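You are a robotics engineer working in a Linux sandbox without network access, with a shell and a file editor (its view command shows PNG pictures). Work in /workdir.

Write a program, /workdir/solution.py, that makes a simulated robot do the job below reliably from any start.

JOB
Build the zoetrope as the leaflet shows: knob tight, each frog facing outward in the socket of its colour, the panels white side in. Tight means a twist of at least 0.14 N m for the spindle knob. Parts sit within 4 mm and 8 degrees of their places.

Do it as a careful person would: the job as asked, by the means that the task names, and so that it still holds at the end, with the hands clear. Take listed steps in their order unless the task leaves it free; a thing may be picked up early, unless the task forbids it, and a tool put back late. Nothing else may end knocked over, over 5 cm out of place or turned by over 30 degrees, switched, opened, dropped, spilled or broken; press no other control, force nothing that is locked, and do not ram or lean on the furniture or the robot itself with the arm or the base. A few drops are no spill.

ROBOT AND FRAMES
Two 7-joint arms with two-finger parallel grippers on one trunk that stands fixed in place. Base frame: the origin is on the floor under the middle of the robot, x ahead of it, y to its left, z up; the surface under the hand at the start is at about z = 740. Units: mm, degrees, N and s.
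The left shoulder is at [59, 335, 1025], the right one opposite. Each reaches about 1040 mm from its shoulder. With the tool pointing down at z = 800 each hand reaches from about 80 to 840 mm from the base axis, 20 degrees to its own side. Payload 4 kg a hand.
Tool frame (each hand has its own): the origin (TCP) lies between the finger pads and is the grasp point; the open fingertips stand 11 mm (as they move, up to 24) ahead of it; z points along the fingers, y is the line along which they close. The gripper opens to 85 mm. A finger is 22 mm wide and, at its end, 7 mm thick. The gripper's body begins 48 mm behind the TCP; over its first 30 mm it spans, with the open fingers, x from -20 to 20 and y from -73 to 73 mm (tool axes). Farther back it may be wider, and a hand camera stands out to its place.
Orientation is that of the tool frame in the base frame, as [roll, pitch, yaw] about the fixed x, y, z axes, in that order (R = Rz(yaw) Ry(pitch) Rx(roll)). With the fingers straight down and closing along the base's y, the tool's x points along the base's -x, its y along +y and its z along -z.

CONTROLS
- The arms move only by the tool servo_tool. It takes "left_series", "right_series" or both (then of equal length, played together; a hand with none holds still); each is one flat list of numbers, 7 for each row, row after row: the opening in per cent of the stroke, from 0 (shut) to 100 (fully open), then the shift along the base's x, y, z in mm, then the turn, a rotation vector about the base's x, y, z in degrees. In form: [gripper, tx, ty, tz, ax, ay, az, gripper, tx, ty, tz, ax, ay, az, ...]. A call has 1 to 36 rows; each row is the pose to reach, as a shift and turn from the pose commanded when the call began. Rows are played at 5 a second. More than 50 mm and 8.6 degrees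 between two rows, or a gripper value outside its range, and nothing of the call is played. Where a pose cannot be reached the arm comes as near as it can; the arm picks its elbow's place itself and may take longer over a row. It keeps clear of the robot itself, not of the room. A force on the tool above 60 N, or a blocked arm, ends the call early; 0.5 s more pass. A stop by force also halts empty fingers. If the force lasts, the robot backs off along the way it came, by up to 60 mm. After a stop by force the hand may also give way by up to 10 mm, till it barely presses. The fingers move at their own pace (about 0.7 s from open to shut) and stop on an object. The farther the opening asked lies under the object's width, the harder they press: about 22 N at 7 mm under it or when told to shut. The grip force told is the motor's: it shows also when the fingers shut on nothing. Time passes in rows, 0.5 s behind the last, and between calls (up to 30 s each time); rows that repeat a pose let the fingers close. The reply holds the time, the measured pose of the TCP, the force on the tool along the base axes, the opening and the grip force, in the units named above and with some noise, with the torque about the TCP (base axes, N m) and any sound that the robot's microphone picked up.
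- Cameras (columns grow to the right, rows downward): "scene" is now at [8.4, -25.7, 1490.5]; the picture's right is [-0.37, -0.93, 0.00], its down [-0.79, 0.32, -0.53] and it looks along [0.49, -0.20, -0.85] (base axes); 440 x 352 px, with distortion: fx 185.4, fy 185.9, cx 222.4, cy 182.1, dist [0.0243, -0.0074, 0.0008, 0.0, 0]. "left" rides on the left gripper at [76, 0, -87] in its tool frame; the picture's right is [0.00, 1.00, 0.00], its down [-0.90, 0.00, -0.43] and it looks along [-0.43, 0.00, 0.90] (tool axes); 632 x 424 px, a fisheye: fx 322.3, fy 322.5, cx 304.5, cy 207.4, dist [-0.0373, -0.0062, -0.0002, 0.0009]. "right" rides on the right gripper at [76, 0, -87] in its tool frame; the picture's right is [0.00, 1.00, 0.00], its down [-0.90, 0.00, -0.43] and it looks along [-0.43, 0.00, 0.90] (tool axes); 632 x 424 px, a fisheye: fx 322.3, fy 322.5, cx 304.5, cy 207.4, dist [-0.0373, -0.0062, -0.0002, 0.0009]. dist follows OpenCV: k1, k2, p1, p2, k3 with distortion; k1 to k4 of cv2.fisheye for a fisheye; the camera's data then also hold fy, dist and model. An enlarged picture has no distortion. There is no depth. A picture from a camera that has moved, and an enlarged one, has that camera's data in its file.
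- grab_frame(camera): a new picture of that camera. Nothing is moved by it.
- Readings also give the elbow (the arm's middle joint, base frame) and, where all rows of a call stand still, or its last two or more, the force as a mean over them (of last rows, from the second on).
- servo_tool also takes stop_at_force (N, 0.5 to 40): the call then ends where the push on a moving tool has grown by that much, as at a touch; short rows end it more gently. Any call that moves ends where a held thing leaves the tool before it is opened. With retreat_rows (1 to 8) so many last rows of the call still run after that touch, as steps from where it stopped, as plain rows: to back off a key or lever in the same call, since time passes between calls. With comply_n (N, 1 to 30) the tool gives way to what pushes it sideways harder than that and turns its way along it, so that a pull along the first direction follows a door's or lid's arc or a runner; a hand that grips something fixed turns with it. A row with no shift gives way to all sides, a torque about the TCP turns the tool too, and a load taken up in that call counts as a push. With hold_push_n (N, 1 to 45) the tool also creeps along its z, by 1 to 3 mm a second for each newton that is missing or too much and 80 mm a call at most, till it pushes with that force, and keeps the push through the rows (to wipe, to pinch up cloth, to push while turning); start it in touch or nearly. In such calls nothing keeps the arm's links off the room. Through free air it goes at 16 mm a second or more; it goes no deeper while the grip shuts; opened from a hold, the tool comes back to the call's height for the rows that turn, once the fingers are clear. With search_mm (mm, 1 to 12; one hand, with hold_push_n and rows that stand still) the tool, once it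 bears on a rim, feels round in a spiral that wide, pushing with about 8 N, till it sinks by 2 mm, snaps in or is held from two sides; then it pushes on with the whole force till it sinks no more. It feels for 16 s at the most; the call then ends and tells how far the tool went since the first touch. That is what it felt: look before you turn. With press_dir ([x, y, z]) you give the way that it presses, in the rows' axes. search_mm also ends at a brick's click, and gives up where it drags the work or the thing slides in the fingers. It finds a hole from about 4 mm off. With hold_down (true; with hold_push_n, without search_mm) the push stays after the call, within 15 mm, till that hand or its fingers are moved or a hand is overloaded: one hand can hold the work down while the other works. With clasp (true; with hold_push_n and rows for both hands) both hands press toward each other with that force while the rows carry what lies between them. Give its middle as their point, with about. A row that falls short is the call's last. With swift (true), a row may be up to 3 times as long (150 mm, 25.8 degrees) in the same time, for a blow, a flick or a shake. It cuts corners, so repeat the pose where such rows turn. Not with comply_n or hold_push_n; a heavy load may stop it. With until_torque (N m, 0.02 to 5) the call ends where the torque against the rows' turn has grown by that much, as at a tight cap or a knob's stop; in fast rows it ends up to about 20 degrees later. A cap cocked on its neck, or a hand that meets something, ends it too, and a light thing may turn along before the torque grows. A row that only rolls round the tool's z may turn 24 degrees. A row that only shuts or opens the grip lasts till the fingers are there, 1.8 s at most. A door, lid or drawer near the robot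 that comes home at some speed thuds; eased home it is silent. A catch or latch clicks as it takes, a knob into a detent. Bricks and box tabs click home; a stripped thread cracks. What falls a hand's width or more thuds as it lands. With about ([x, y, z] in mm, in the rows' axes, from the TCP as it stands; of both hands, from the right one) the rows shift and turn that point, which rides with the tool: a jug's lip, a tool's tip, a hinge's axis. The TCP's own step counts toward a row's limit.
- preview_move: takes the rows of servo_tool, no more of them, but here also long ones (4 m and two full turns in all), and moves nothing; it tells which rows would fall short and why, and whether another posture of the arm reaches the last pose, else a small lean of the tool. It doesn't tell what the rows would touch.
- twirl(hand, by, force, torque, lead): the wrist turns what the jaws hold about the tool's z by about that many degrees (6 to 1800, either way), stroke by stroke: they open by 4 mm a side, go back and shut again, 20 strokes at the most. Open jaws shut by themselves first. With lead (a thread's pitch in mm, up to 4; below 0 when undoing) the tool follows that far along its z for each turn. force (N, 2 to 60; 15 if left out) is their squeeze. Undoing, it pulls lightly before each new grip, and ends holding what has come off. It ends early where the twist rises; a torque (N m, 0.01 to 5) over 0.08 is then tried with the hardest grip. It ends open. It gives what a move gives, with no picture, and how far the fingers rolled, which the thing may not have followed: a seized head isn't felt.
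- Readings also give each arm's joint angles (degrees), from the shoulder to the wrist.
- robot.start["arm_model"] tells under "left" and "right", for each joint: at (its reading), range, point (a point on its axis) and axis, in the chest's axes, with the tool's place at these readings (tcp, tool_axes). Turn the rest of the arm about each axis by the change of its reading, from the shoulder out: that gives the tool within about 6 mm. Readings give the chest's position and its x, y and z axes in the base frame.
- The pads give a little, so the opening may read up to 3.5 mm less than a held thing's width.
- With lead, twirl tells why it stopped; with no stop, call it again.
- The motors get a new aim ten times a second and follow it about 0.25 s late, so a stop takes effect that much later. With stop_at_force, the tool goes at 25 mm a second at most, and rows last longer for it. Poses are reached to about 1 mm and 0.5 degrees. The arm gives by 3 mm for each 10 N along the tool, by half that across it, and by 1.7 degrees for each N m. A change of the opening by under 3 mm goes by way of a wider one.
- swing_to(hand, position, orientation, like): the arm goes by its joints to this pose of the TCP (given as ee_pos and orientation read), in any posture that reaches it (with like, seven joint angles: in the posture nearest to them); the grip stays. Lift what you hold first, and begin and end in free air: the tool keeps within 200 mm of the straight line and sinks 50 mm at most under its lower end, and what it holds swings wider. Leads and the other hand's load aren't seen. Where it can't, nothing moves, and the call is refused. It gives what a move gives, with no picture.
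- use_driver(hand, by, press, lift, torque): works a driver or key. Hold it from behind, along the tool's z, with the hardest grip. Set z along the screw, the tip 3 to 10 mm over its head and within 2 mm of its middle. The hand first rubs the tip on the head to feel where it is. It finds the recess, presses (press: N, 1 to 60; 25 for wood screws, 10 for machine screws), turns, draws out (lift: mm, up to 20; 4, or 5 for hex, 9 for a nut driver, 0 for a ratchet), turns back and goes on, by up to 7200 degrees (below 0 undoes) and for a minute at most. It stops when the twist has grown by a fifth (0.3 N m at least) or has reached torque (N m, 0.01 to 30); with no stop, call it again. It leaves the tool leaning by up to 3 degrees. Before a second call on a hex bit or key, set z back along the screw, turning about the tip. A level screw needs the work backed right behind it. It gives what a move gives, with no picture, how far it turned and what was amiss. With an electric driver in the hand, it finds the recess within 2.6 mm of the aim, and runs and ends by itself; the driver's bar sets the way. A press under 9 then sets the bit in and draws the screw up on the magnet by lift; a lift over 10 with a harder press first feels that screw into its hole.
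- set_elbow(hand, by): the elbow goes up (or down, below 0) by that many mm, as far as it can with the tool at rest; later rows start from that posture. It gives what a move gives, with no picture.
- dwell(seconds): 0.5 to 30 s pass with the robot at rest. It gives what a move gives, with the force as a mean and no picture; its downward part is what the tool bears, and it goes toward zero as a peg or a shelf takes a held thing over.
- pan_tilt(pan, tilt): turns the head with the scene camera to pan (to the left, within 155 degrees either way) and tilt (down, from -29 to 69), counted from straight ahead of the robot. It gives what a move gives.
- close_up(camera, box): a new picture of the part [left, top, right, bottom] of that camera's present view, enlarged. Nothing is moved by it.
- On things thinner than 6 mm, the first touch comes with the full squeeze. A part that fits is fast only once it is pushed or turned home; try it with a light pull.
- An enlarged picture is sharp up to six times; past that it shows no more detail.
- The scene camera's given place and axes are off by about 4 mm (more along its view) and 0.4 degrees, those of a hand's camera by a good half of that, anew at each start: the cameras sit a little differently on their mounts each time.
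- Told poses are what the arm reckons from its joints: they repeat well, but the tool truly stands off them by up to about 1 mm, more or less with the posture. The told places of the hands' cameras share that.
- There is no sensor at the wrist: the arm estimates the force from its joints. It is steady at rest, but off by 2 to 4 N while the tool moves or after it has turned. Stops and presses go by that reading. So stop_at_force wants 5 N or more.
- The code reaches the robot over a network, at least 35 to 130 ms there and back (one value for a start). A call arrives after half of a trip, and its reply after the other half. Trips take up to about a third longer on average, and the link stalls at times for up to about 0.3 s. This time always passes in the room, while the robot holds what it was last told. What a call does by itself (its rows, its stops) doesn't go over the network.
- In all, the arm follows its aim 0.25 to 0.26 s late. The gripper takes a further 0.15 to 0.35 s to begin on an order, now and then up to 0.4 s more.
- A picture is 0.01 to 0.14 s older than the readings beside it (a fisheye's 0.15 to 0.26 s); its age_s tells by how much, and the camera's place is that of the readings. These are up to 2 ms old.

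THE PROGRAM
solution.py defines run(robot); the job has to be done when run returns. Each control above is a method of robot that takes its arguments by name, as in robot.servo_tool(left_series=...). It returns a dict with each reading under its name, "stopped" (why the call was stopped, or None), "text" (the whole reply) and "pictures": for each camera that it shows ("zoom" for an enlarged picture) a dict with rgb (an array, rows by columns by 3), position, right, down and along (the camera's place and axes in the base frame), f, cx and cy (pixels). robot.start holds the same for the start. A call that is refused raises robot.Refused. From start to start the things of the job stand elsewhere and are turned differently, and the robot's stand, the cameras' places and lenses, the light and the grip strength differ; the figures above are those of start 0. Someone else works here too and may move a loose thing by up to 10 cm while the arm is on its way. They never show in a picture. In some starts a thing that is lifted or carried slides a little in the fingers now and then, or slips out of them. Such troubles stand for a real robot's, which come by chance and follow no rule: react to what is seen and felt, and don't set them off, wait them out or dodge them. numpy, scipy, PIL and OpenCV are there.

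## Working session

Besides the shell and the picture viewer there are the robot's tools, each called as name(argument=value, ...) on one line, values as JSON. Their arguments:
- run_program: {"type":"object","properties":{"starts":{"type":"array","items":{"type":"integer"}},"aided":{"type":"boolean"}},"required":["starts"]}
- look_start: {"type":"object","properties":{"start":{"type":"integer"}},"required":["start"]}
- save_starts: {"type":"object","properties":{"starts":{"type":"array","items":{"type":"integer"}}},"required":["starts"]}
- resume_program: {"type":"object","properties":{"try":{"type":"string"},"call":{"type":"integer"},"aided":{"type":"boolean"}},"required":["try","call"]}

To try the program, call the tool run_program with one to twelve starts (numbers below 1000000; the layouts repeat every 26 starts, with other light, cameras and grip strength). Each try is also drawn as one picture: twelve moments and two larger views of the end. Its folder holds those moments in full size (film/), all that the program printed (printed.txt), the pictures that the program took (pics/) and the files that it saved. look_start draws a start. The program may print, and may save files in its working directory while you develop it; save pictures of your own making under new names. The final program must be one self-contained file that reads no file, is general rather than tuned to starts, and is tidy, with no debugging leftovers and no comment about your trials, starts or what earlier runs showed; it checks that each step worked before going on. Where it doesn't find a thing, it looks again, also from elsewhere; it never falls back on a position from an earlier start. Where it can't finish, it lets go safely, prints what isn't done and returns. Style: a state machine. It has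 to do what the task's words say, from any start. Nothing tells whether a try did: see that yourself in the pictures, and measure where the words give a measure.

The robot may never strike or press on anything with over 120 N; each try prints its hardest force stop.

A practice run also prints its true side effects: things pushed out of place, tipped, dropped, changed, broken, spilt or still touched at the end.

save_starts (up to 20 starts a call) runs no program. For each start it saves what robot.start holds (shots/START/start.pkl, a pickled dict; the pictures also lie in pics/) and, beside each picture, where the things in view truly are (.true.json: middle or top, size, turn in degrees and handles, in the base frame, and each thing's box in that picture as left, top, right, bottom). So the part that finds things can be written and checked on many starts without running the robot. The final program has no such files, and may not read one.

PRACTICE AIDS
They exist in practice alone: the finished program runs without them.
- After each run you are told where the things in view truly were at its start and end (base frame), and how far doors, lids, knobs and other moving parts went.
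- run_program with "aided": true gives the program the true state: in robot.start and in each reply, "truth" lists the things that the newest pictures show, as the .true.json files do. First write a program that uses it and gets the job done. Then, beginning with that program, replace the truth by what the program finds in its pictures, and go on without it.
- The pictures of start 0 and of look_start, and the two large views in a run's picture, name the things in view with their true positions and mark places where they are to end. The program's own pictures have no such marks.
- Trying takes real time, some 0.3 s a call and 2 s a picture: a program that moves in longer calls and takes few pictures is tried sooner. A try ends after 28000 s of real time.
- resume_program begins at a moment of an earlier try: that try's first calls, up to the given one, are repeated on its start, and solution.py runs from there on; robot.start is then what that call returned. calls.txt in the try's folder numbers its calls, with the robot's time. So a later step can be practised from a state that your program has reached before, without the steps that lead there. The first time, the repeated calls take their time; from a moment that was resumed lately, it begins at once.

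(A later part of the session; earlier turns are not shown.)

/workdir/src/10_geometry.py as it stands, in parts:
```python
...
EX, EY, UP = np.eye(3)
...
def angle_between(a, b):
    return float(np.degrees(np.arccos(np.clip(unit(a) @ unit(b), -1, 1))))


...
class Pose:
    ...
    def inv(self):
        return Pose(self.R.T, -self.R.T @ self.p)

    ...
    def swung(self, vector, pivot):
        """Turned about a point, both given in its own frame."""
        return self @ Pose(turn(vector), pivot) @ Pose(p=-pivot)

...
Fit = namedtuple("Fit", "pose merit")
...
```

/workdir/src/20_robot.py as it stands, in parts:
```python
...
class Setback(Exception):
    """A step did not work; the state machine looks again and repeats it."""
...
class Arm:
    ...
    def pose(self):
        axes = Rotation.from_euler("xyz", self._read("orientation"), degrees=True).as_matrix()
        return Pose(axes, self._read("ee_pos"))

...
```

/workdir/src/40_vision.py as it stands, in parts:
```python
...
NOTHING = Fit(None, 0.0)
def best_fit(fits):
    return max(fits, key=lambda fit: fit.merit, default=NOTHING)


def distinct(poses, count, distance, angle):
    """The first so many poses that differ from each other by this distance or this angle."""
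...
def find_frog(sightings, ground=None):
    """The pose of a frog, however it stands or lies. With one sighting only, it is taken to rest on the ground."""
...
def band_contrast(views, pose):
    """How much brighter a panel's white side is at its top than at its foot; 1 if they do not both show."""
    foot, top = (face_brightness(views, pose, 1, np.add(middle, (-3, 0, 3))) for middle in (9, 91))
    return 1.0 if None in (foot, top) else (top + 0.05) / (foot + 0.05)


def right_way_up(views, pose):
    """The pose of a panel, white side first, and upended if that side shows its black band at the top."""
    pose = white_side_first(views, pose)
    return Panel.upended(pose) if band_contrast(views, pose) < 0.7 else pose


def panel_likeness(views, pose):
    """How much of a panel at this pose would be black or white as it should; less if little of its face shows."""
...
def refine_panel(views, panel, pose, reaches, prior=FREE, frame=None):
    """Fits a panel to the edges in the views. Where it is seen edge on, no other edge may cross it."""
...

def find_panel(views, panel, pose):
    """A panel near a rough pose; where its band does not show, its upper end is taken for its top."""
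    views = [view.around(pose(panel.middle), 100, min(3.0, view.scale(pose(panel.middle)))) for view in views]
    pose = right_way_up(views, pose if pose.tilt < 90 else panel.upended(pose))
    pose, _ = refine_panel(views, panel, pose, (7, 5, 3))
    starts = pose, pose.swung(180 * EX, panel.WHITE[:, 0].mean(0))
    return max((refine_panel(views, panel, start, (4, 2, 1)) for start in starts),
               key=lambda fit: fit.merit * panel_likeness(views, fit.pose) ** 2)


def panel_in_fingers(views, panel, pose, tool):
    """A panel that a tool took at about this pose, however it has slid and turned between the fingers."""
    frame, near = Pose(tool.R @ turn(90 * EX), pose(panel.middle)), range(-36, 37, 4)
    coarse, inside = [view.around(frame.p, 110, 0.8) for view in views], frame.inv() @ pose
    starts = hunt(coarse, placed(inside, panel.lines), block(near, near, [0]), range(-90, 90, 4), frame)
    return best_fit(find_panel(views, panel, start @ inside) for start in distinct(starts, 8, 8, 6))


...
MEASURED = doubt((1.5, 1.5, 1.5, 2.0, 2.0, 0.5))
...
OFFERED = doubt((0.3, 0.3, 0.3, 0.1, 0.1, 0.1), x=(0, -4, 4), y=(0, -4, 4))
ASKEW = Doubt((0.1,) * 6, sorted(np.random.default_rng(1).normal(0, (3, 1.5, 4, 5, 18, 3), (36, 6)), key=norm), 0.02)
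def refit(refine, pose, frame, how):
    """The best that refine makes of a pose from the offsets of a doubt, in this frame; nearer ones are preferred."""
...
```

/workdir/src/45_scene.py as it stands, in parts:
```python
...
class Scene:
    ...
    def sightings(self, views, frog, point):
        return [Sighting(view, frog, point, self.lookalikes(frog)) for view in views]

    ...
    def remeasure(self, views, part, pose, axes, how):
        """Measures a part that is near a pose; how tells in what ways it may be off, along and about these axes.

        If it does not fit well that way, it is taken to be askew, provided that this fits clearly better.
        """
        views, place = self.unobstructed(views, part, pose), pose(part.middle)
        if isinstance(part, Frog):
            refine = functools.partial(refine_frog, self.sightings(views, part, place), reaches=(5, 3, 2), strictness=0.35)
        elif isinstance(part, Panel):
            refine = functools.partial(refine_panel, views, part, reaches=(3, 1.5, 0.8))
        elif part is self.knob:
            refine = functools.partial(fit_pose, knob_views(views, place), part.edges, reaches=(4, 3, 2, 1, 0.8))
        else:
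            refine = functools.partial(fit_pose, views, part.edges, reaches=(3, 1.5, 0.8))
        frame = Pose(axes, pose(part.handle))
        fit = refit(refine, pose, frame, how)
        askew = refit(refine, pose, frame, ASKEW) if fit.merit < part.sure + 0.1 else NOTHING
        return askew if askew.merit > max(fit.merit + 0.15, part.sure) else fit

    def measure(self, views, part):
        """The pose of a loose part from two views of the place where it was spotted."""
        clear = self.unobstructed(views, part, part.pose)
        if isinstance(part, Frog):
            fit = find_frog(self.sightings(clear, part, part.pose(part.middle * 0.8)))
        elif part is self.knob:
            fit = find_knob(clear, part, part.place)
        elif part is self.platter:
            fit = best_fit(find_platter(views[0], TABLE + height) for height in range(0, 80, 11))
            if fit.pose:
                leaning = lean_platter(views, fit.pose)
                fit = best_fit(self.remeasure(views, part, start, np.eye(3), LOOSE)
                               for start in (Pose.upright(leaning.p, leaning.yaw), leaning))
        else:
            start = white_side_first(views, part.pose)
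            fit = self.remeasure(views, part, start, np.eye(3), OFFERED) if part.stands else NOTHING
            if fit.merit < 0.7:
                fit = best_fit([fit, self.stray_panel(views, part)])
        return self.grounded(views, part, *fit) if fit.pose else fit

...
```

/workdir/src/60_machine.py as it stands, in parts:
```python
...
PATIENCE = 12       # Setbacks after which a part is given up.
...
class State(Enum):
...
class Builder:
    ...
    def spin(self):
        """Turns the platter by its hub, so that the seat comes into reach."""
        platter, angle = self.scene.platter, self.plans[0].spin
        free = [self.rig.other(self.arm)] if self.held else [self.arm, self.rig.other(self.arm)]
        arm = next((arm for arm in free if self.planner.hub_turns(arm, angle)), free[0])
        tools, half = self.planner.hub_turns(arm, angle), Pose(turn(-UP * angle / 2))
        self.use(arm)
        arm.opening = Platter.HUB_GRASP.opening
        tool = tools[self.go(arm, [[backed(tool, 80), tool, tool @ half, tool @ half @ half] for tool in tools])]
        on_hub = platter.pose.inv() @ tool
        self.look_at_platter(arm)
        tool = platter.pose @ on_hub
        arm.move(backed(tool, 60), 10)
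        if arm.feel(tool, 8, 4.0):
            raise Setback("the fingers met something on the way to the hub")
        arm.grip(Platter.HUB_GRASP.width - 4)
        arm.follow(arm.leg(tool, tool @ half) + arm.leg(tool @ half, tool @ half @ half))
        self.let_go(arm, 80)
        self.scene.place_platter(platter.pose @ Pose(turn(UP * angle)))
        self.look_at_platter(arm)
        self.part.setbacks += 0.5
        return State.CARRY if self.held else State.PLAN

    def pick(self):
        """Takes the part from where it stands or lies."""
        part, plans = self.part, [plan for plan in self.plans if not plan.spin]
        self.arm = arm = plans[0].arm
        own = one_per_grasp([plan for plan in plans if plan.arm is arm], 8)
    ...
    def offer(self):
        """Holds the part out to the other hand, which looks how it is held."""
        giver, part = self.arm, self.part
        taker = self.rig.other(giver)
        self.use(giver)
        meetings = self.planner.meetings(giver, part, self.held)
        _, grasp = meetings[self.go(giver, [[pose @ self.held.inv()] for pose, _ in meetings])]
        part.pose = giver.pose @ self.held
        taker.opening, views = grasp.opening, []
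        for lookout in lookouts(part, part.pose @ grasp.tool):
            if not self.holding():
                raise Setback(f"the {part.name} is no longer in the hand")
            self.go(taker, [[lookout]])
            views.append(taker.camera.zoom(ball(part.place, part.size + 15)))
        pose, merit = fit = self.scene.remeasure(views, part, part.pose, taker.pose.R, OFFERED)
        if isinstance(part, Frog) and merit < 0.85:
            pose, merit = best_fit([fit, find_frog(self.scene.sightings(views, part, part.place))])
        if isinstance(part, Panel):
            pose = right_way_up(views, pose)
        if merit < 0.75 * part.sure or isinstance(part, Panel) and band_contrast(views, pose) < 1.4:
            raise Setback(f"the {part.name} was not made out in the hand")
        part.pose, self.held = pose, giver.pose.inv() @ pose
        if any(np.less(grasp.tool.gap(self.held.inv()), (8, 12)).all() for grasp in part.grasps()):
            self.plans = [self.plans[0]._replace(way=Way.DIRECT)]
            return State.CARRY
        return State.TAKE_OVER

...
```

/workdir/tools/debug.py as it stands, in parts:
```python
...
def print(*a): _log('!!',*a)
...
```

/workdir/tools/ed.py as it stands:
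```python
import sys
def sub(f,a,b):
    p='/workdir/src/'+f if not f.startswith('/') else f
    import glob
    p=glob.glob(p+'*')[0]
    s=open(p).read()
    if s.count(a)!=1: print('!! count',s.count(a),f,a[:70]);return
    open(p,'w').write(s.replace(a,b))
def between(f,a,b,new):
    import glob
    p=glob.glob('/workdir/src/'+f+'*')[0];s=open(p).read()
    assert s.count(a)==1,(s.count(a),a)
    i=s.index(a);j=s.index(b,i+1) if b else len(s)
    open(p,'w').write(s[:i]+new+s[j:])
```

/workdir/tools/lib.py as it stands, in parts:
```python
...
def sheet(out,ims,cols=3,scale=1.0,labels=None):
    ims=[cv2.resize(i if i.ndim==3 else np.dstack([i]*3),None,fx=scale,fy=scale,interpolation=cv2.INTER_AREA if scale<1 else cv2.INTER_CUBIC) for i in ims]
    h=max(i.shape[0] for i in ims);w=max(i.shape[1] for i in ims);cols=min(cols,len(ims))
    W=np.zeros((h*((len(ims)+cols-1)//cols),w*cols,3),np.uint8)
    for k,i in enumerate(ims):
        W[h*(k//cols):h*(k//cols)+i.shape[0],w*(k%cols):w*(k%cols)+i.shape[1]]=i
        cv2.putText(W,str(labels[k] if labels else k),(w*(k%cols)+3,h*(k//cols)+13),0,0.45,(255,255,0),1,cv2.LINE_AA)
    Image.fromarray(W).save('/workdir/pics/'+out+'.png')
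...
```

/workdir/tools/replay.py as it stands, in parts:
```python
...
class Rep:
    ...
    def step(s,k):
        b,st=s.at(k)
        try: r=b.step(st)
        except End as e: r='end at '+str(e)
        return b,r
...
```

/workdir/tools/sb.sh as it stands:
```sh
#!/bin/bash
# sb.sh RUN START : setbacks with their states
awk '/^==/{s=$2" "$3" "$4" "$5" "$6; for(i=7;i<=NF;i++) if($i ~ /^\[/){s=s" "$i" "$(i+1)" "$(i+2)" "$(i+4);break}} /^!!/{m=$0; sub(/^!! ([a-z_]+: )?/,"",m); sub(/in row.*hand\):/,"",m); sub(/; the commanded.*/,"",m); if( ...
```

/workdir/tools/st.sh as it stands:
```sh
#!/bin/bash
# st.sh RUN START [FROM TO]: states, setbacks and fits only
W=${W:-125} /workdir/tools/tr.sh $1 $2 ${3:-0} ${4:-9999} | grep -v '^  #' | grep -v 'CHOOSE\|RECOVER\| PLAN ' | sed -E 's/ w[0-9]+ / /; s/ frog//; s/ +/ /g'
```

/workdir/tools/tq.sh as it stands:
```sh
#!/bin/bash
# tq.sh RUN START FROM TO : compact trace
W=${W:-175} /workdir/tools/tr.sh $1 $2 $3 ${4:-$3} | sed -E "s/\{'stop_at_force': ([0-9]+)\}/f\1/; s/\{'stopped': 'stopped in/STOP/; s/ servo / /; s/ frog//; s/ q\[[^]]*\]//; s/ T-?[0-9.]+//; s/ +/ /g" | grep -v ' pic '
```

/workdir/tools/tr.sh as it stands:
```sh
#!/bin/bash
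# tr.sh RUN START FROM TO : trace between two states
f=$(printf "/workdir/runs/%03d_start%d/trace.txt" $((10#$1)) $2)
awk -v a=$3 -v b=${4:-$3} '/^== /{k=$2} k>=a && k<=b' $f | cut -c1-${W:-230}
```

View /workdir/pics/a.png

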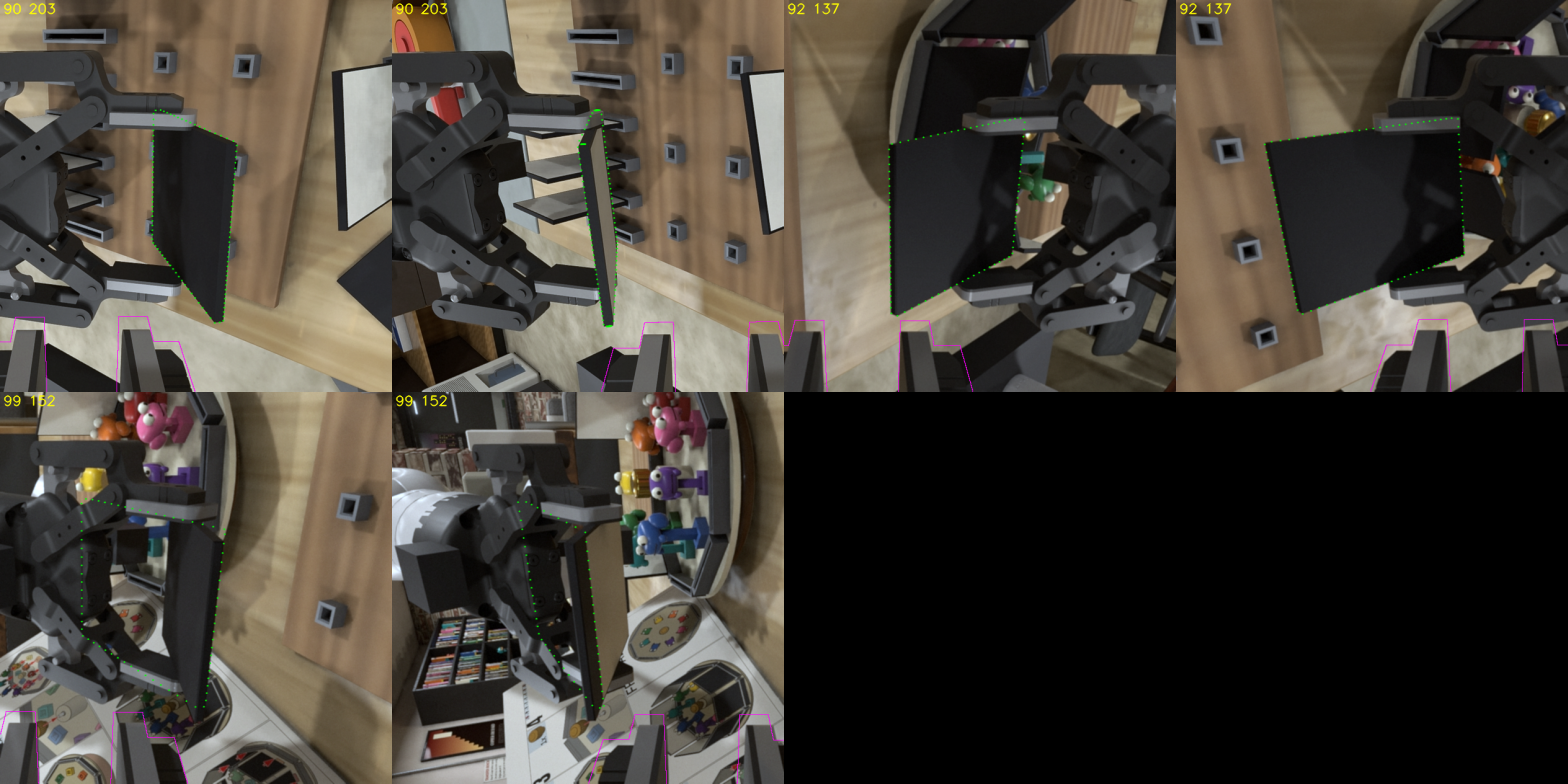

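```bash
cd /workdir/tools; cat > /tmp/p.py <<'E'
from ed import *
sub('40','''    starts = pose, pose.swung(180 * EX, panel.WHITE[:, 0].mean(0))
    return max((refine_panel(views, panel, start, (4, 2, 1)) for start in starts),
               key=lambda fit: fit.merit * panel_likeness(views, fit.pose) ** 2)''','''    starts = pose, pose.swung(180 * EX, panel.WHITE[:, 0].mean(0))
    return likeliest_panel(views, (refine_panel(views, panel, start, (4, 2, 1)) for start in starts))''')
sub('40','''def find_panel(''','''def likeliest_panel(views, fits):
    return max(fits, key=lambda fit: fit.merit * panel_likeness(views, fit.pose))


def find_panel(''')
sub('40','''    return best_fit(find_panel(views, panel, start @ inside) for start in distinct(starts, 8, 8, 6))''','''    return likeliest_panel(views, (find_panel(views, panel, start @ inside) for start in distinct(starts, 8, 8, 6)))''')
between('60','''        pose, merit = fit = self.scene.remeasure(views, part, part.pose, taker.pose.R, OFFERED)''','''        if any(np.less(grasp.tool.gap''','''        expected, (pose, merit) = part.pose, self.scene.measure_offered(views, part, giver.pose)
        if merit > 0.75 * part.sure:
            part.pose, self.held = pose, giver.pose.inv() @ pose
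        if merit < 0.75 * part.sure or isinstance(part, Panel) and (merit < 0.55 or band_contrast(views, pose) < 1.4):
            raise Setback(f"the {part.name} was not made out in the hand")
''')
sub('60','''            return State.CARRY
        return State.TAKE_OVER
''','''            return State.CARRY
        if angle_between(expected.R[:, 2], pose.R[:, 2]) > 45:
            part.setbacks += 0.5
            return State.OFFER if part.setbacks < PATIENCE else State.SET_ASIDE
        return State.TAKE_OVER
''')
sub('45','''    def measure(self, views, part):''','''    def measure_offered(self, views, part, tool):
        """The pose of a part in the fingers of this tool, from two views."""
        fit = self.remeasure(views, part, part.pose, views[0].pose.R, OFFERED)
        if isinstance(part, Frog) and fit.merit < 0.85:
            fit = best_fit([fit, find_frog(self.sightings(views, part, part.place))])
        if isinstance(part, Panel) and fit.merit < 0.7:
            fit = best_fit([fit, panel_in_fingers(views, part, part.pose, tool)])
        return Fit(right_way_up(views, fit.pose), fit.merit) if isinstance(part, Panel) else fit

    def measure(self, views, part):''')
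sub('45','''        askew = refit(refine, pose, frame, ASKEW) if fit.merit < part.sure + 0.1 else NOTHING''','''        askew = refit(refine, pose, frame, ASKEW) if fit.merit < part.sure + 0.1 and how is not MEASURED else NOTHING''')
E
PYTHONPATH=$PYTHONPATH:. python3 /tmp/p.py; ./sb.sh 25 90 | cut -c1-140; ./tq.sh 25 90 162 166 | cut -c1-220; W=260 ./tr.sh 25 90 163 163 | grep servo
```

```text
13 CARRY knob right [404 -219 741] t0 | test drop knob [584 -86 880] y-65 t179
17 LOCATE knob left [611 -137 794] t91 | knob is not where it was
20 LOCATE knob left [573 -64 789] t86 | knob is not where it was
69 CARRY blue left [559 406 740] t0 | test drop blue [568 -23 915] y104 t179
73 LOCATE green left [717 261 760] t93 | green is not where it was
123 CARRY panel 5 left [573 308 751] t0 | left arm stopped  held thing left tool
131 TAKE_OVER panel 5 left [539 99 899] t70 | panel 5 is not where it was
134 TAKE_OVER panel 5 left [539 99 900] t70 | panel 5 is not where it was
142 TAKE_OVER panel 5 right [538 171 970] t135 | left arm finds no way
153 CARRY panel 6 left [611 309 751] t0 | test drop panel 6 [501 33 952] y63 t179
157 LOCATE panel 6 right [719 -342 772] t84 | panel 6 is not where it was
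163 CARRY panel 7 left [650 308 751] t0 | left arm fell short by 8 mm and 1 degrees
165 CARRY panel 7 left [480 -19 848] t0 | left arm fell short by 8 mm and 1 degrees
167 CARRY panel 7 left [479 -20 849] t0 | left arm fell short by 7 mm and 1 degrees
174 CARRY panel 4 left [534 309 751] t0 | left arm fell short by 7 mm and 1 degrees
176 CARRY panel 4 left [479 -19 850] t0 | left arm fell short by 8 mm and 1 degrees
178 CARRY panel 4 left [479 -20 850] t0 | left arm fell short by 8 mm and 0 degrees
185 CARRY panel 3 left [496 309 751] t0 | left arm fell short by 8 mm and 0 degrees
187 CARRY panel 3 left [480 -19 850] t0 | left arm fell short by 8 mm and 0 degrees
189 CARRY panel 3 left [479 -19 849] t0 | left arm fell short by 8 mm and 0 degrees
196 CARRY panel 1 left [420 309 751] t0 | test drop panel 1 [465 65 953] y66 t179
203 OFFER panel 1 left [567 53 748] t87 | panel 1 was not made out in hand
205 OFFER panel 1 left [539 29 970] t135 | panel 1 was not made out in hand
207 SET_ASIDE panel 1 left [539 30 971] t135 | left arm finds no way
209 OFFER panel 1 left [540 29 971] t135 | panel 1 was not made out in hand
211 OFFER panel 1 left [539 29 970] t135 | panel 1 was not made out in hand
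213 OFFER panel 1 left [540 28 971] t134 | panel 1 was not made out in hand
215 SET_ASIDE panel 1 left [540 28 971] t134 | left arm finds no way
217 OFFER panel 1 left [539 29 970] t134 | panel 1 was not made out in hand
219 OFFER panel 1 left [540 29 970] t135 | panel 1 was not made out in hand
221 OFFER panel 1 left [540 29 971] t135 | panel 1 was not made out in hand
223 SET_ASIDE panel 1 left [540 29 969] t134 | left arm finds no way
225 SET_ASIDE panel 1 left [540 29 970] t134 | left arm finds no way
227 SET_ASIDE panel 1 left [540 29 970] t134 | left arm finds no way
229 SET_ASIDE panel 1 left [540 29 970] t134 | left arm finds no way
231 FINISH panel 1 left [540 29 970] t134 | Not done: panel 1, panel 2, panel 3, panel 4, panel 6, panel 7, panel 8.
== 162 PICK panel 7 left t1741.0 w2796 [649.3 309.6 751.0] y0.0 t0.0 m0.95 c0.5 st5 spin0.0
 #814 t1743.8 l [649.6,310.0,905.0] [-180.0,0.1,89.6] F[1.0,-1.8,0.1] w0.0 
 #815 t1745.8 l [649.5,310.0,905.0] [-180.0,0.1,89.6] F[0.6,-2.0,-0.4] w19.9 
 refit m0.77 d[-0.8 0.8 0. ] r[ 0. 0.1 -0.1] tip [-0.6 0.7 0. ]
 #817 t1747.2 l [649.7,308.6,889.4] [-180.0,0.1,90.1] F[0.7,-1.9,-0.9] w19.9 
 #818 t1749.4 l [650.1,308.3,859.1] [179.9,-0.4,90.1] F[-0.5,-0.1,1.7] w19.9 f8 
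 #819 t1750.6 l [649.7,309.0,855.6] [179.9,0.1,90.1] F[-0.1,-0.4,-1.8] w19.9 f8 
 #820 t1752.5 l [649.6,309.0,855.5] [179.9,0.1,90.1] F[-0.7,-0.5,-1.8] w4.1 
 #821 t1754.1 l [649.5,309.1,876.2] [179.9,0.1,90.1] F[1.1,-0.1,-1.2] w4.1 f20 
== 163 CARRY panel 7 left t1754.1 w2807 [650.0 308.9 751.0] y0.1 t0.1 m0.95 
 #823 t1758.3 l [480.9,-19.0,953.2] [180.0,0.2,58.3] F[1.3,1.7,-0.2] w4.1 
 refit m0.98 d[-0.9 -1. 0.2] r[-0. -0. 0.] tip [-0.9 -1. 0.2]
 platter [587.3 -86.3 772.4] y-76.9 t0.0 d [-0.9 -1. 0.2] 0.0
 refit m0.73 d[ 0. 0. -0.1] r[-0.1 0. -0.1] tip [ 0.1 0.1 -0.1]
 #826 t1761.5 l [482.2,-19.7,920.4] [179.5,0.2,58.3] F[2.5,0.6,12.6] w4.1 
!! carry: the left arm fell short by 8 mm and 1 degrees
== 164 RECOVER panel 7 left t1761.5 w2819 [480.9 -19.2 848.8] y-31.6 t0.1 m0.95 
 #827 t1763.1 l [480.7,-19.2,947.5] [179.9,0.2,58.0] F[0.2,0.1,0.3] w4.1 
 #828 t1764.1 l [481.9,-19.2,954.6] [179.4,0.0,58.5] F[0.6,0.2,1.0] w4.1 
== 165 CARRY panel 7 left t1764.1 w2821 [480.9 -19.2 848.8] y-31.6 t0.1 m0.95 
 #830 t1765.2 l [481.4,-20.1,954.2] [-179.6,0.4,58.0] F[2.5,0.6,1.3] w4.1 
 refit m0.98 d[-0.3 0.1 -0.3] r[-0. -0. -0.] tip [-0.3 0.1 -0.3]
 platter [587.0 -86.2 772.1] y-77.0 t0.0 d [-0.3 0.1 -0.3] -0.0
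 refit m0.72 d[-0. -0.5 0. ] r[ 0.1 -0.2 0. ] tip [-0.3 -0.6 0. ]
 #833 t1768.3 l [481.9,-20.0,920.6] [179.4,0.2,58.0] F[0.7,2.4,12.9] w4.1 
!! carry: the left arm fell short by 8 mm and 1 degrees
== 166 RECOVER panel 7 left t1768.3 w2831 [479.9 -20.2 849.8] y-31.9 t0.6 m0.95 
 #834 t1769.8 l [480.5,-19.0,946.5] [-180.0,0.2,58.0] F[0.5,2.0,0.5] w4.1 
 #835 t1770.8 l [481.7,-20.1,954.7] [179.6,0.0,58.0] F[1.9,-0.6,0.1] w4.1 
  #823 t1758.3 servo l [480.9,-19.0,953.2] [180.0,0.2,58.3] F[1.3,1.7,-0.2] T-0.24 w4.1 q[25,39,-26,71,17,72,-110]  
  #826 t1761.5 servo l [482.2,-19.7,920.4] [179.5,0.2,58.3] F[2.5,0.6,12.6] T-0.04 w4.1 q[25,40,-25,75,17,67,-110]  
```

```bash
cd /workdir/tools; ./st.sh 25 90 153 161 | grep '^==\|^!!';  python3 replay.py 25 90 155 163 2>&1 | grep -v 'platter \[\|refit'
```

```text
== 153 CARRY panel 6 left t1558.3 [611.7 309.2 751.2] y0.0 t0.2 m0.90 
!! test drop panel 6 [501.8 33.8 952.7] y63.2 t179.6
!! carry: dropped
== 155 SEARCH panel 6 left t1566.0 None m0.00 
== 157 LOCATE panel 6 right t1697.8 [719.1 -342.0 772.4] y175.2 t84.3 m0.43 
!! locate: the panel 6 is not where it was
== 160 LOCATE panel 7 left t1731.9 [647.6 309.4 751.0] y0.9 t0.0 m0.00 
155 SEARCH -> State.CHOOSE [719.1 -342.0 772.4] y175.2 t84.3
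163 CARRY -> State.INSERT [479.9 -20.2 849.8] y-31.9 t0.6
```

View /workdir/pics/a.png

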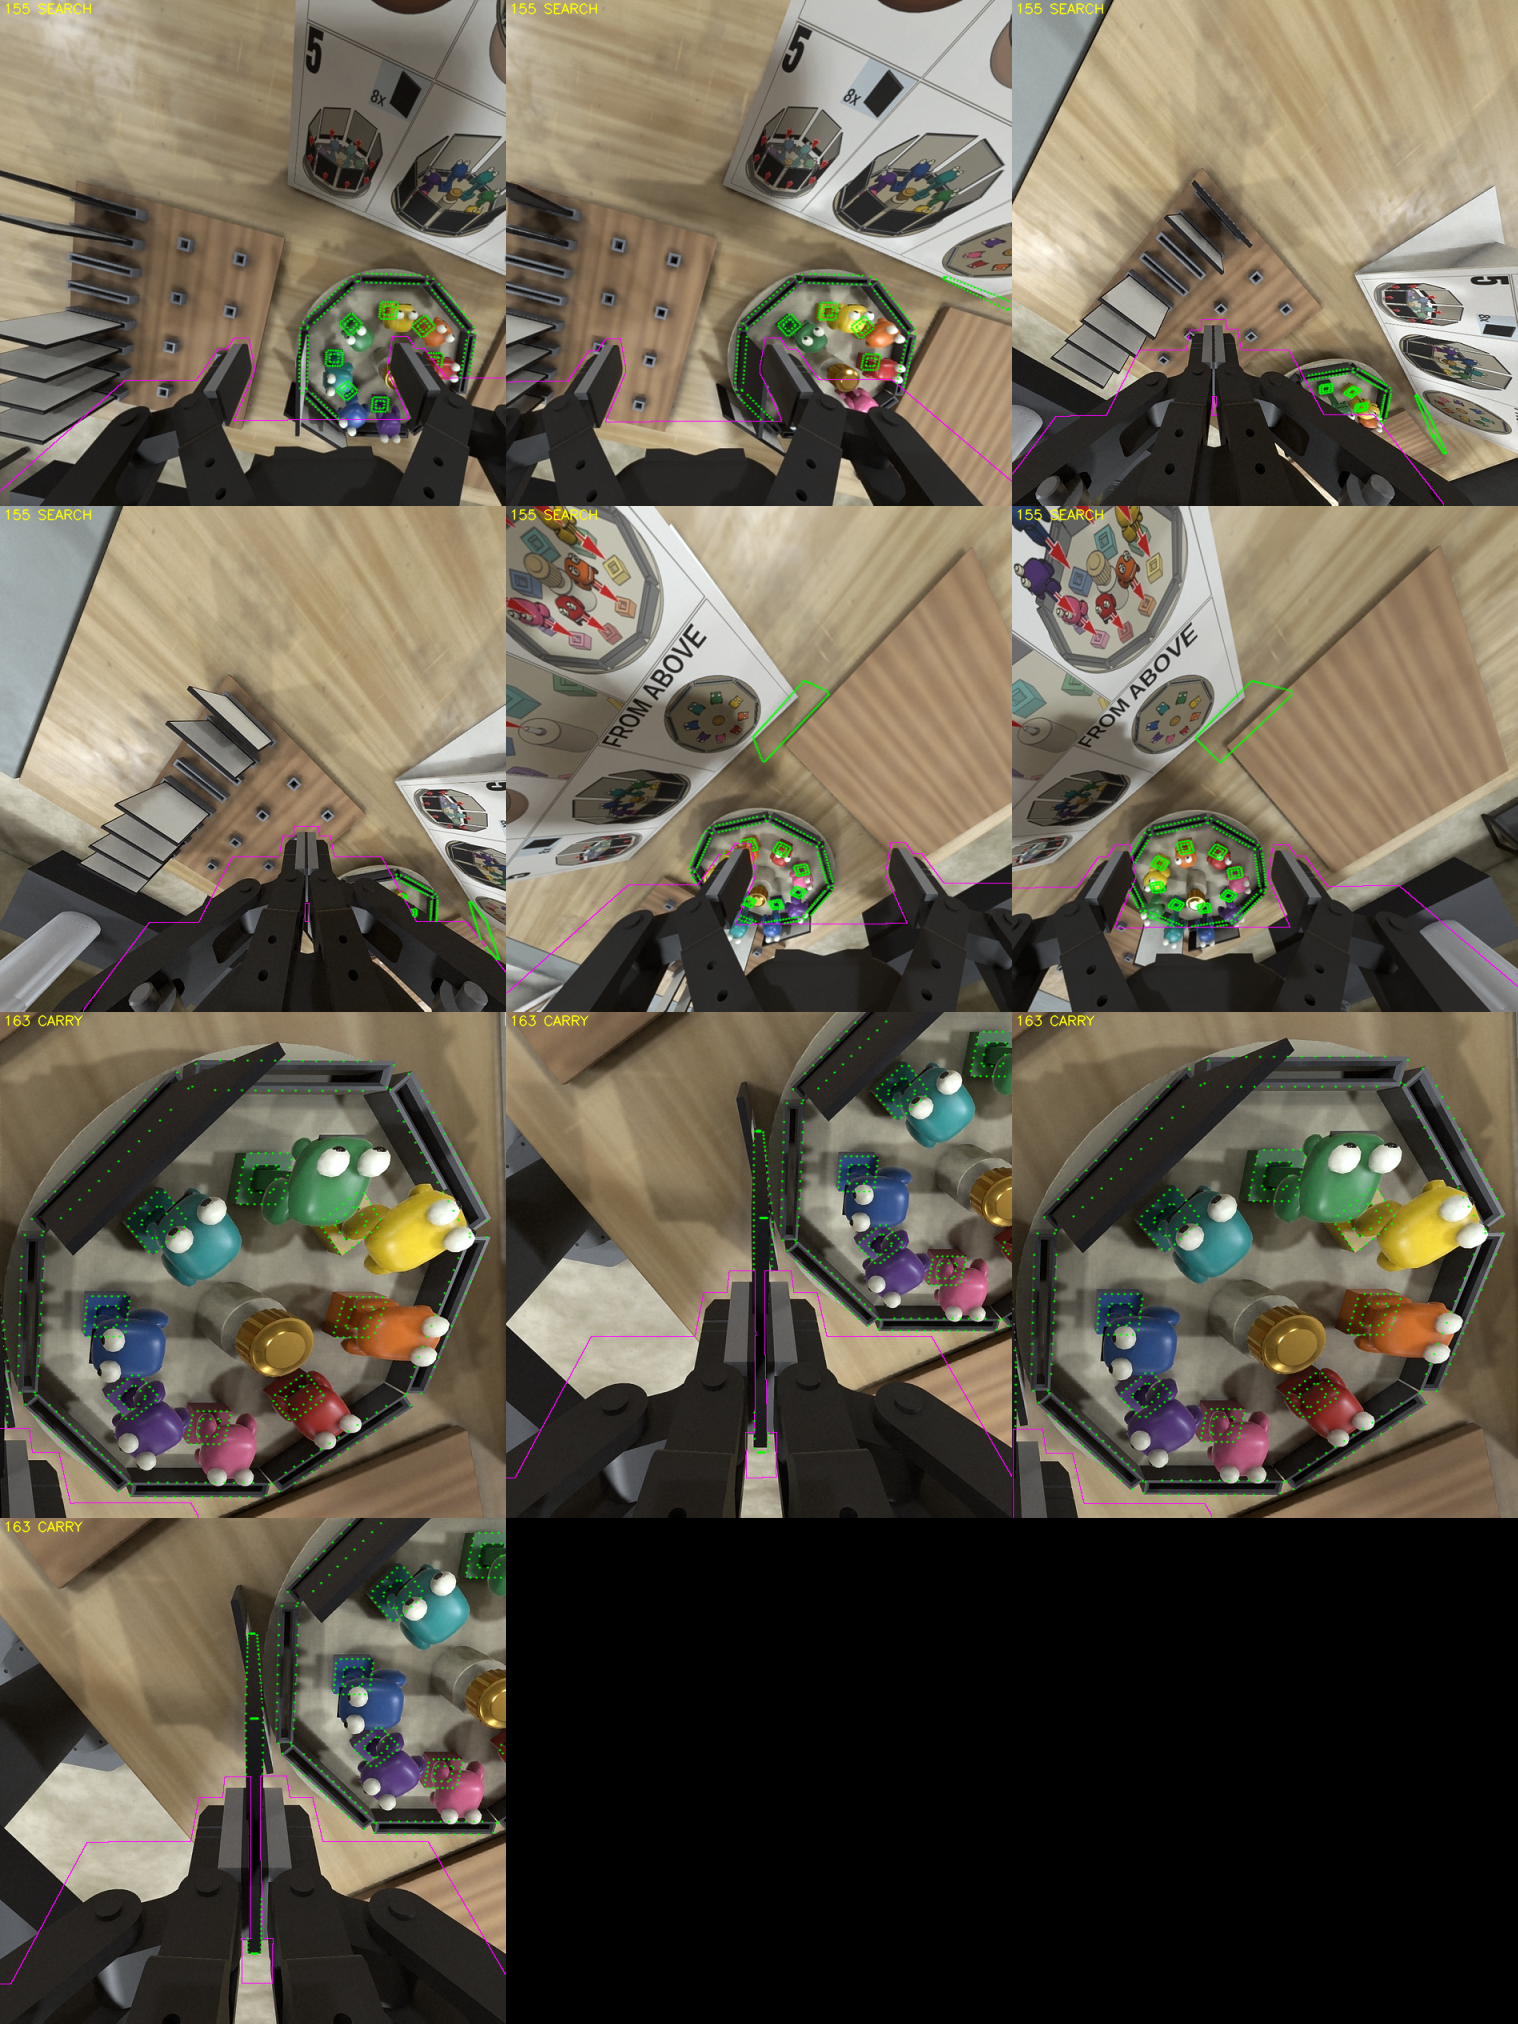

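```bash
cd /workdir/tools; for s in 91 92 93 96 100; do echo "--- $s"; ./sb.sh 25 $s | cut -c1-125 | awk '{k=$0; sub(/^[0-9]+ /,"",k); gsub(/[0-9-]+/,"",k); if(k!=p) print; else printf "  +%s", $1; p=k}'; done
```

```text
--- 91
23 CARRY knob right [420 -327 750] t0 | test drop knob [532 -210 879] y-0 t179
73 CARRY pink left [748 267 740] t0 | test drop pink [729 246 879] y36 t179
91 LOCATE teal left [428 -241 751] t0 | teal is not where it was
93 SEARCH teal left | teal is nowhere to be seen
  +95  +97  +99108 SPIN pink right [539 0 899] t16 | left arm finds no way
  +111141 CARRY panel 7 left [649 360 751] t0 | test drop panel 7 [572 230 953] y-110 t179
179 PICK panel 2 left [421 363 752] t22 | fingers shut to 10 mm, which is not panel 2
182 LOCATE panel 2 left [419 364 753] t22 | panel 2 is not where it was
  +185192 CARRY panel 1 left [412 359 751] t0 | test drop panel 1 [650 200 959] y-15 t175
200 TAKE_OVER panel 1 left [540 5 934] t108 | right arm finds no way
203 TAKE_OVER panel 1 left [541 98 901] t70 | panel 1 is not where it was
227 FINISH left t2491 w4100 | Not done: teal.
--- 92
21 CARRY pink right [524 59 740] t0 | test drop pink [600 -75 888] y27 t179
107 CARRY panel 6 left [568 320 751] t0 | test drop panel 6 [432 -163 954] y-62 t179
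  +130137 OFFER panel 3 right [526 20 745] t87 | panel 3 was not made out in hand
  +139143 LOCATE panel 3 right [482 -270 785] t75 | panel 3 is not where it was
157 SPIN panel 2 left [414 321 751] t1 | fingers met something on way to hub
  +162  +167  +179  +184  +189  +194  +199  +204  +209  +214  +219224 LOCATE purple right [608 -124 778] t0 | purple is not where it was
227 LOCATE teal right [527 -169 778] t0 | teal is not where it was
264 LOCATE panel 6 right [452 -157 778] t0 | panel 6 is not where it was
271 TAKE_OVER panel 6 left [539 28 970] t134 | right arm finds no way
297 FINISH right t2701 w4359 | Not done: panel 2.
--- 93
6 CARRY platter right [533 -656 751] t0 | right arm stopped  held thing left tool
8 SET_ASIDE platter right [533 -656 751] t0 | platter is no longer in hand
30 CARRY pink right [437 32 751] t0 | right arm stopped  held thing left tool
32 SEARCH pink right | pink is nowhere to be seen
  +34  +36  +3858 CARRY orange right [716 54 740] t0 | test drop orange [609 -123 914] y92 t168
94 LOCATE blue right [486 231 779] t104 | blue is not where it was
111 CARRY panel 3 right [495 160 751] t0 | test drop panel 3 [615 -170 974] y0 t179
120 OFFER panel 3 right [542 8 937] t111 | panel 3 was not made out in hand
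  +122126 LOCATE panel 3 right [534 21 850] t179 | panel 3 is not where it was
139 CARRY panel 1 right [419 161 751] t0 | test drop panel 1 [458 137 954] y-64 t179
162 OFFER panel 3 left [526 -115 740] t75 | panel 3 was not made out in hand
  +164  +166168 SET_ASIDE panel 3 left [540 -69 970] t134 | left arm finds no way
170 OFFER panel 3 left [540 -70 970] t135 | panel 3 was not made out in hand
  +172  +174176 SET_ASIDE panel 3 left [540 -70 970] t134 | left arm finds no way
  +178  +180182 FINISH panel 3 left [540 -70 970] t134 | Not done: pink, panel 3, panel 4, panel 5, panel 6, panel 7.
--- 96
18 CARRY knob left [332 -199 739] t0 | test drop knob [496 -124 881] y-60 t179
22 LOCATE knob right [472 -140 794] t87 | knob is not where it was
  +3035 PICK knob right [383 -278 771] t92 | knob is not where it was
38 LOCATE knob right [383 -278 771] t92 | knob is not where it was
  +41  +4449 PICK knob right [379 -268 750] t0 | knob is not where it was
52 LOCATE knob right [379 -268 750] t0 | knob is not where it was
  +55  +5864 PICK knob right [388 -280 767] t97 | knob is not where it was
69 FINISH right t520 w791 | Not done: knob, red, orange, yellow, green, teal, blue,
--- 100
63 CARRY blue left [723 336 740] t0 | test drop blue [565 -78 928] y-89 t179
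67 LOCATE teal left [375 40 791] t122 | teal is not where it was
98 CARRY panel 7 left [600 310 751] t0 | test drop panel 7 [557 210 974] y-94 t179
  +105135 CARRY panel 2 left [409 309 751] t0 | left arm stopped  held thing left tool
139 LOCATE panel 2 right [579 -83 777] t25 | panel 2 is not where it was
  +142  +145  +149  +152  +156160 LOCATE panel 2 left [751 238 762] t89 | panel 2 is not where it was
  +164  +191202 RELEASE panel 2 right [516 -213 774] t0 | panel 2 is not seen in its seat
203 RECOVER panel 2 right [516 -213 774] t0 | Not done: panel 2.
```

```bash
cd /workdir/tools; ./tq.sh 25 93 29 31 | cut -c1-250; cat pics.py; python3 - <<'E'
from replay import *; import lib; lib._log=lambda *a:None
R=Rep(25,93);b,r=R.step(32)
print(len(R.views))
ims=[v.rgb for v in R.views[8:22:2]]+[np.array(Image.open(f).convert('RGB')) for f in sorted(glob.glob('/workdir/runs/025_start93/film/*'))[-1:]]
sheet('a',ims,4,.62,[str(i) for i in range(len(ims))])
E
```

```text
== 29 PICK pink right t492.5 w753 [435.0 33.5 751.0] y-19.9 t0.0 m0.96 c2.5 st7 spin0.0
 #199 t500.4 r [415.8,55.5,888.7] [179.7,-0.1,84.6] F[-1.6,0.4,-1.2] w42.0 
 #200 t504.4 r [432.3,34.8,846.6] [179.8,0.1,159.9] F[-1.3,2.1,-0.8] w42.0 
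 #201 t506.4 r [432.4,34.8,846.8] [179.8,0.1,159.9] F[-1.1,1.9,-1.2] w44.1 
 refit m1.02 d[-2.7 -0.1 -0.1] r[ 0. 0.1 -0.1] tip [-2.6 -0.1 -0.1]
 #203 t508.0 r [434.4,33.6,831.8] [179.8,0.0,160.4] F[-1.5,1.8,-1.4] w44.1 
 #204 t510.5 r [433.7,34.0,801.8] [-179.7,-0.3,160.2] F[0.2,-0.3,0.8] w44.1 f8 
 #205 t511.7 r [434.7,33.2,796.9] [-179.8,-0.3,160.2] F[0.8,-0.7,-0.3] w44.1 f8 
 #206 t513.9 r [434.7,33.1,796.9] [-179.8,0.2,160.2] F[-0.4,-1.4,-0.6] w28.4 
 #207 t515.5 r [434.4,32.8,816.5] [-179.8,0.2,160.2] F[0.1,0.6,-1.2] w28.4 f20 
== 30 CARRY pink right t515.5 w776 [437.4 32.5 751.1] y-19.8 t0.1 m0.96 
 #209 t518.3 r [504.1,7.3,895.0] [179.9,-0.1,130.7] F[1.0,0.7,-0.3] w18.8 STOP row 10 (right hand): the held thing le
!! carry: the right arm stopped in row 10 (right hand): the held thing left the tool; the commanded pose is now the measured one
== 31 RECOVER pink right t518.3 w779 [437.4 32.5 751.1] y-19.8 t0.1 m0.96 
 #210 t520.1 r [503.9,7.8,945.4] [179.9,-0.2,130.8] F[1.5,0.0,-0.4] w18.8 
"""pics.py RUN START SNAP... : shows the raw pictures of some states (env S=scale, C=cols)"""
from replay import *
R=Rep(int(sys.argv[1]),int(sys.argv[2]));ims=[];lb=[]
for k in map(int,sys.argv[3:]):
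    n,n2=R.snaps[k][1],(R.snaps[k+1][1] if k+1<len(R.snaps) else len(R.rec)-1)
    for i in range(n+1,n2+1):
        if R.rec[i][0]=='close_up': ims.append(R.full(i)['pictures']['zoom']['rgb']);lb.append('%d %s #%d'%(k,R.snaps[k][0],i))
sheet('a',ims,int(os.environ.get('C',4)),float(os.environ.get('S',.5)),lb)
22
```

View /workdir/pics/a.png

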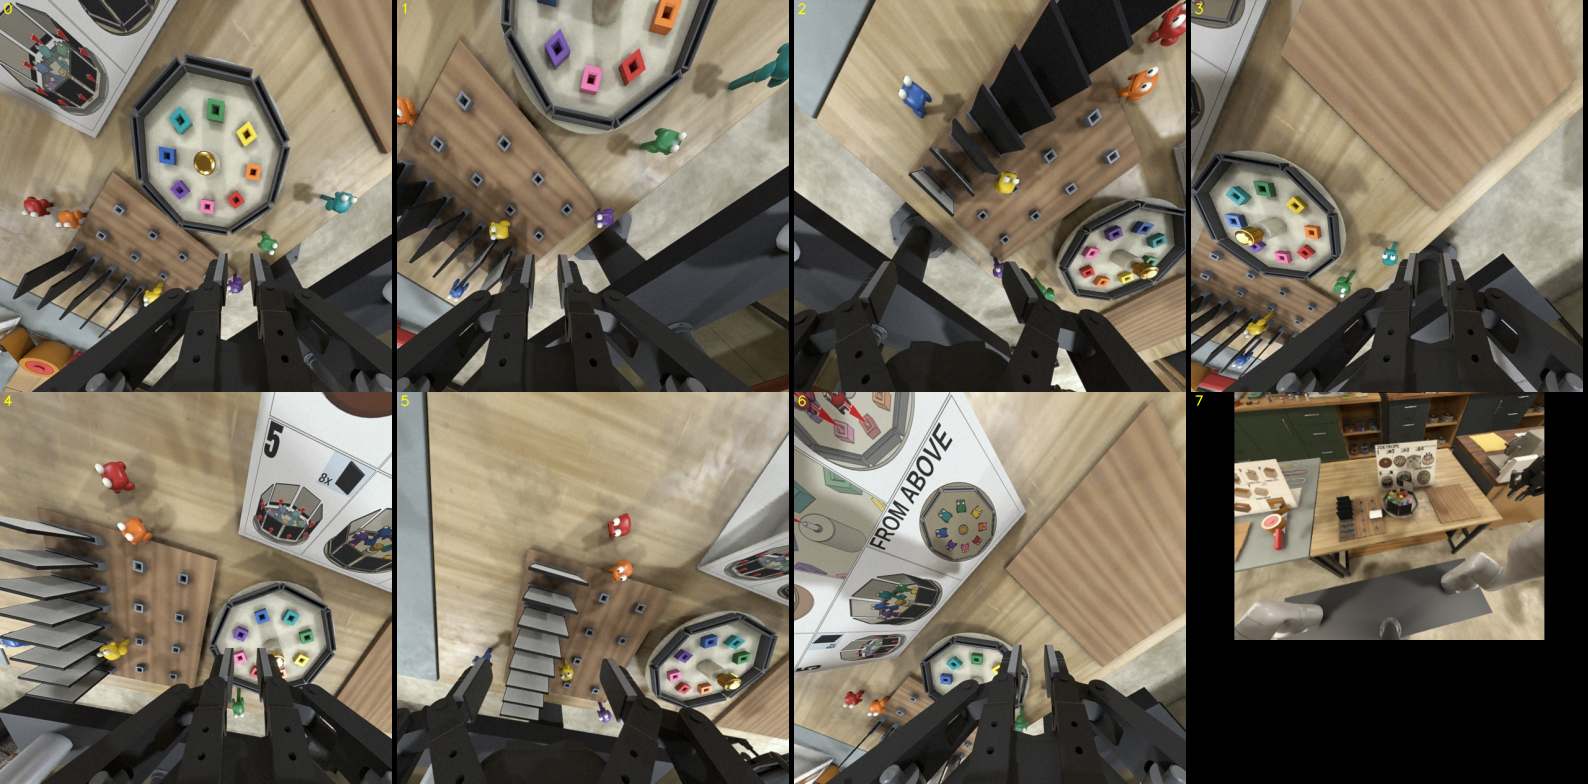

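```bash
cd /workdir/tools; python3 - <<'E'
from replay import *; import lib; lib._log=lambda *a:None
for st in (93,91):
    R=Rep(25,st)
    for i,x in enumerate(R.rec):
        if isinstance(x[2],dict):
            s={k:v for k,v in x[2].items() if 'sound' in k or 'hear' in k}
            if s and any(s.values()): print(st,i,x[2].get('time'),s)
R=Rep(25,93)
print(R.rec[209][2]['text'][:900])
print(R.rec[210][2]['text'][-300:])
b,r=R.step(32)
ims=[v.rgb for v in R.views[:8]]
sheet('a',ims,4,.62,[str(i) for i in range(len(ims))])
E
./st.sh 25 91 60 92 | grep '^==\|^!!' | cut -c1-90
```

```text
93 209 518.3 {'heard': 'thud, thud'}
93 489 934.0 {'heard': 'thud'}
93 821 1577.4 {'heard': 'thud'}
93 875 1663.1 {'heard': 'thud'}
93 1073 2052.8 {'heard': 'thud'}
91 74 148.0 {'heard': 'thud, thud'}
91 126 245.7 {'heard': 'thud'}
91 1122 2141.2 {'heard': 'thud'}
time: 518.3
left_ee_pos: [270.4, 549.8, 1109.9]
left_orientation: [-180.0, 0.0, 45.1]
left_contact_force: [1.4, 2.7, -0.7]
left_torque: [-0.58, 0.19, -0.11]
left_grip_width: 85.3
left_finger_force: 0.1
left_joint angles: [-54.4, -1.0, -7.6, 95.8, -0.2, 85.2, 1.7]
left_elbow: [50.9, 326.0, 1444.9]
right_ee_pos: [504.1, 7.3, 895.0]
right_orientation: [179.9, -0.1, 130.7]
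right_contact_force: [1.0, 0.7, -0.3]
right_torque: [-0.16, 0.27, 0.05]
right_grip_width: 18.8
right_finger_force: 0.0
right_joint angles: [20.4, 45.1, -32.3, 74.5, 24.1, 67.0, 76.4]
right_elbow: [339.0, -233.0, 1324.1]
right joints allow a turn about the tool's z of: [300.0, -120.0]
chest position: [0.0, -0.2, 1024.7]
chest axes: [[1.0, 0.0, 0.0], [0.0, 1.0, 0.0001], [0.0, -0.0001, 1.0]]
head pan, tilt: [-12.0, 57.1]
heard: thud, thud
stopped in row 10 (right hand): the held thing left the tool; the commanded pose is now 
 0.0
right_joint angles: [20.3, 42.3, -33.4, 69.8, 22.5, 74.0, 78.1]
right_elbow: [326.1, -238.0, 1338.1]
right joints allow a turn about the tool's z of: [300.0, -110.0]
chest position: [0.0, -0.1, 1024.7]
chest axes: [[1.0, 0.0, 0.0], [0.0, 1.0, 0.0], [0.0, 0.0, 1.0]]
head pan, tilt: [-12.0, 57.1]
== 60 INSERT yellow right t761.6 [560.2 -87.6 803.4] y-91.6 t0.5 m0.92 c0.0 st2 spin0.0
== 61 RELEASE yellow right t767.8 [561.2 -87.3 778.9] y-91.6 t0.1 m0.92 
== 63 LOCATE orange left t772.4 [722.9 402.8 740.0] y92.6 t0.0 m0.49 
== 65 PICK orange left t786.7 [721.9 402.3 740.0] y92.1 t0.0 m0.97 c14.8 st1 spin0.0
== 66 CARRY orange left t802.6 [722.4 401.2 740.0] y92.2 t0.1 m0.97 
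== 67 INSERT orange left t821.2 [514.1 -67.4 804.0] y-136.5 t1.0 m0.97 c0.0 st1 spin0.0
== 68 RELEASE orange left t827.5 [514.9 -67.5 778.3] y-136.3 t0.5 m0.97 
== 70 LOCATE pink left t832.0 [749.2 267.4 740.0] y-135.6 t0.0 m0.91 
== 72 PICK pink left t840.9 [748.2 268.9 740.0] y-135.1 t0.0 m0.91 c8.8 st7 spin0.0
== 73 CARRY pink left t857.7 [748.2 267.5 740.0] y-135.2 t0.1 m0.91 
!! test drop pink [729.0 246.8 879.8] y36.4 t179.7
!! carry: dropped
== 75 SEARCH pink left t864.1 None m0.00 
== 77 LOCATE blue left t868.4 [449.2 218.8 751.0] y122.5 t0.0 m0.99 
== 79 PICK blue left t880.2 [449.6 217.7 751.0] y122.9 t0.0 m0.96 c4.6 st5 spin0.0
== 80 CARRY blue left t897.0 [449.4 218.6 751.0] y122.6 t0.0 m0.96 
== 81 INSERT blue left t906.3 [610.4 22.8 803.1] y42.8 t0.7 m0.96 c0.0 st5 spin0.0
== 82 RELEASE blue left t912.7 [610.5 22.1 778.8] y43.2 t0.6 m0.96 
== 84 LOCATE green left t917.5 [369.0 425.3 740.0] y16.9 t0.0 m0.83 
== 86 PICK green left t924.6 [372.3 424.7 740.0] y17.2 t0.0 m0.91 c3.3 st3 spin0.0
== 87 CARRY green left t942.5 [371.2 423.8 740.0] y17.2 t0.1 m0.91 
== 88 INSERT green left t953.7 [608.0 -69.8 804.0] y-46.1 t0.2 m0.91 c0.6 st3 spin0.0
== 89 RELEASE green left t960.0 [607.3 -70.4 778.2] y-46.2 t0.2 m0.91 
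== 91 LOCATE teal left t964.4 [428.7 -241.8 751.3] y28.6 t0.2 m0.91 
!! locate: the teal is not where it was
```

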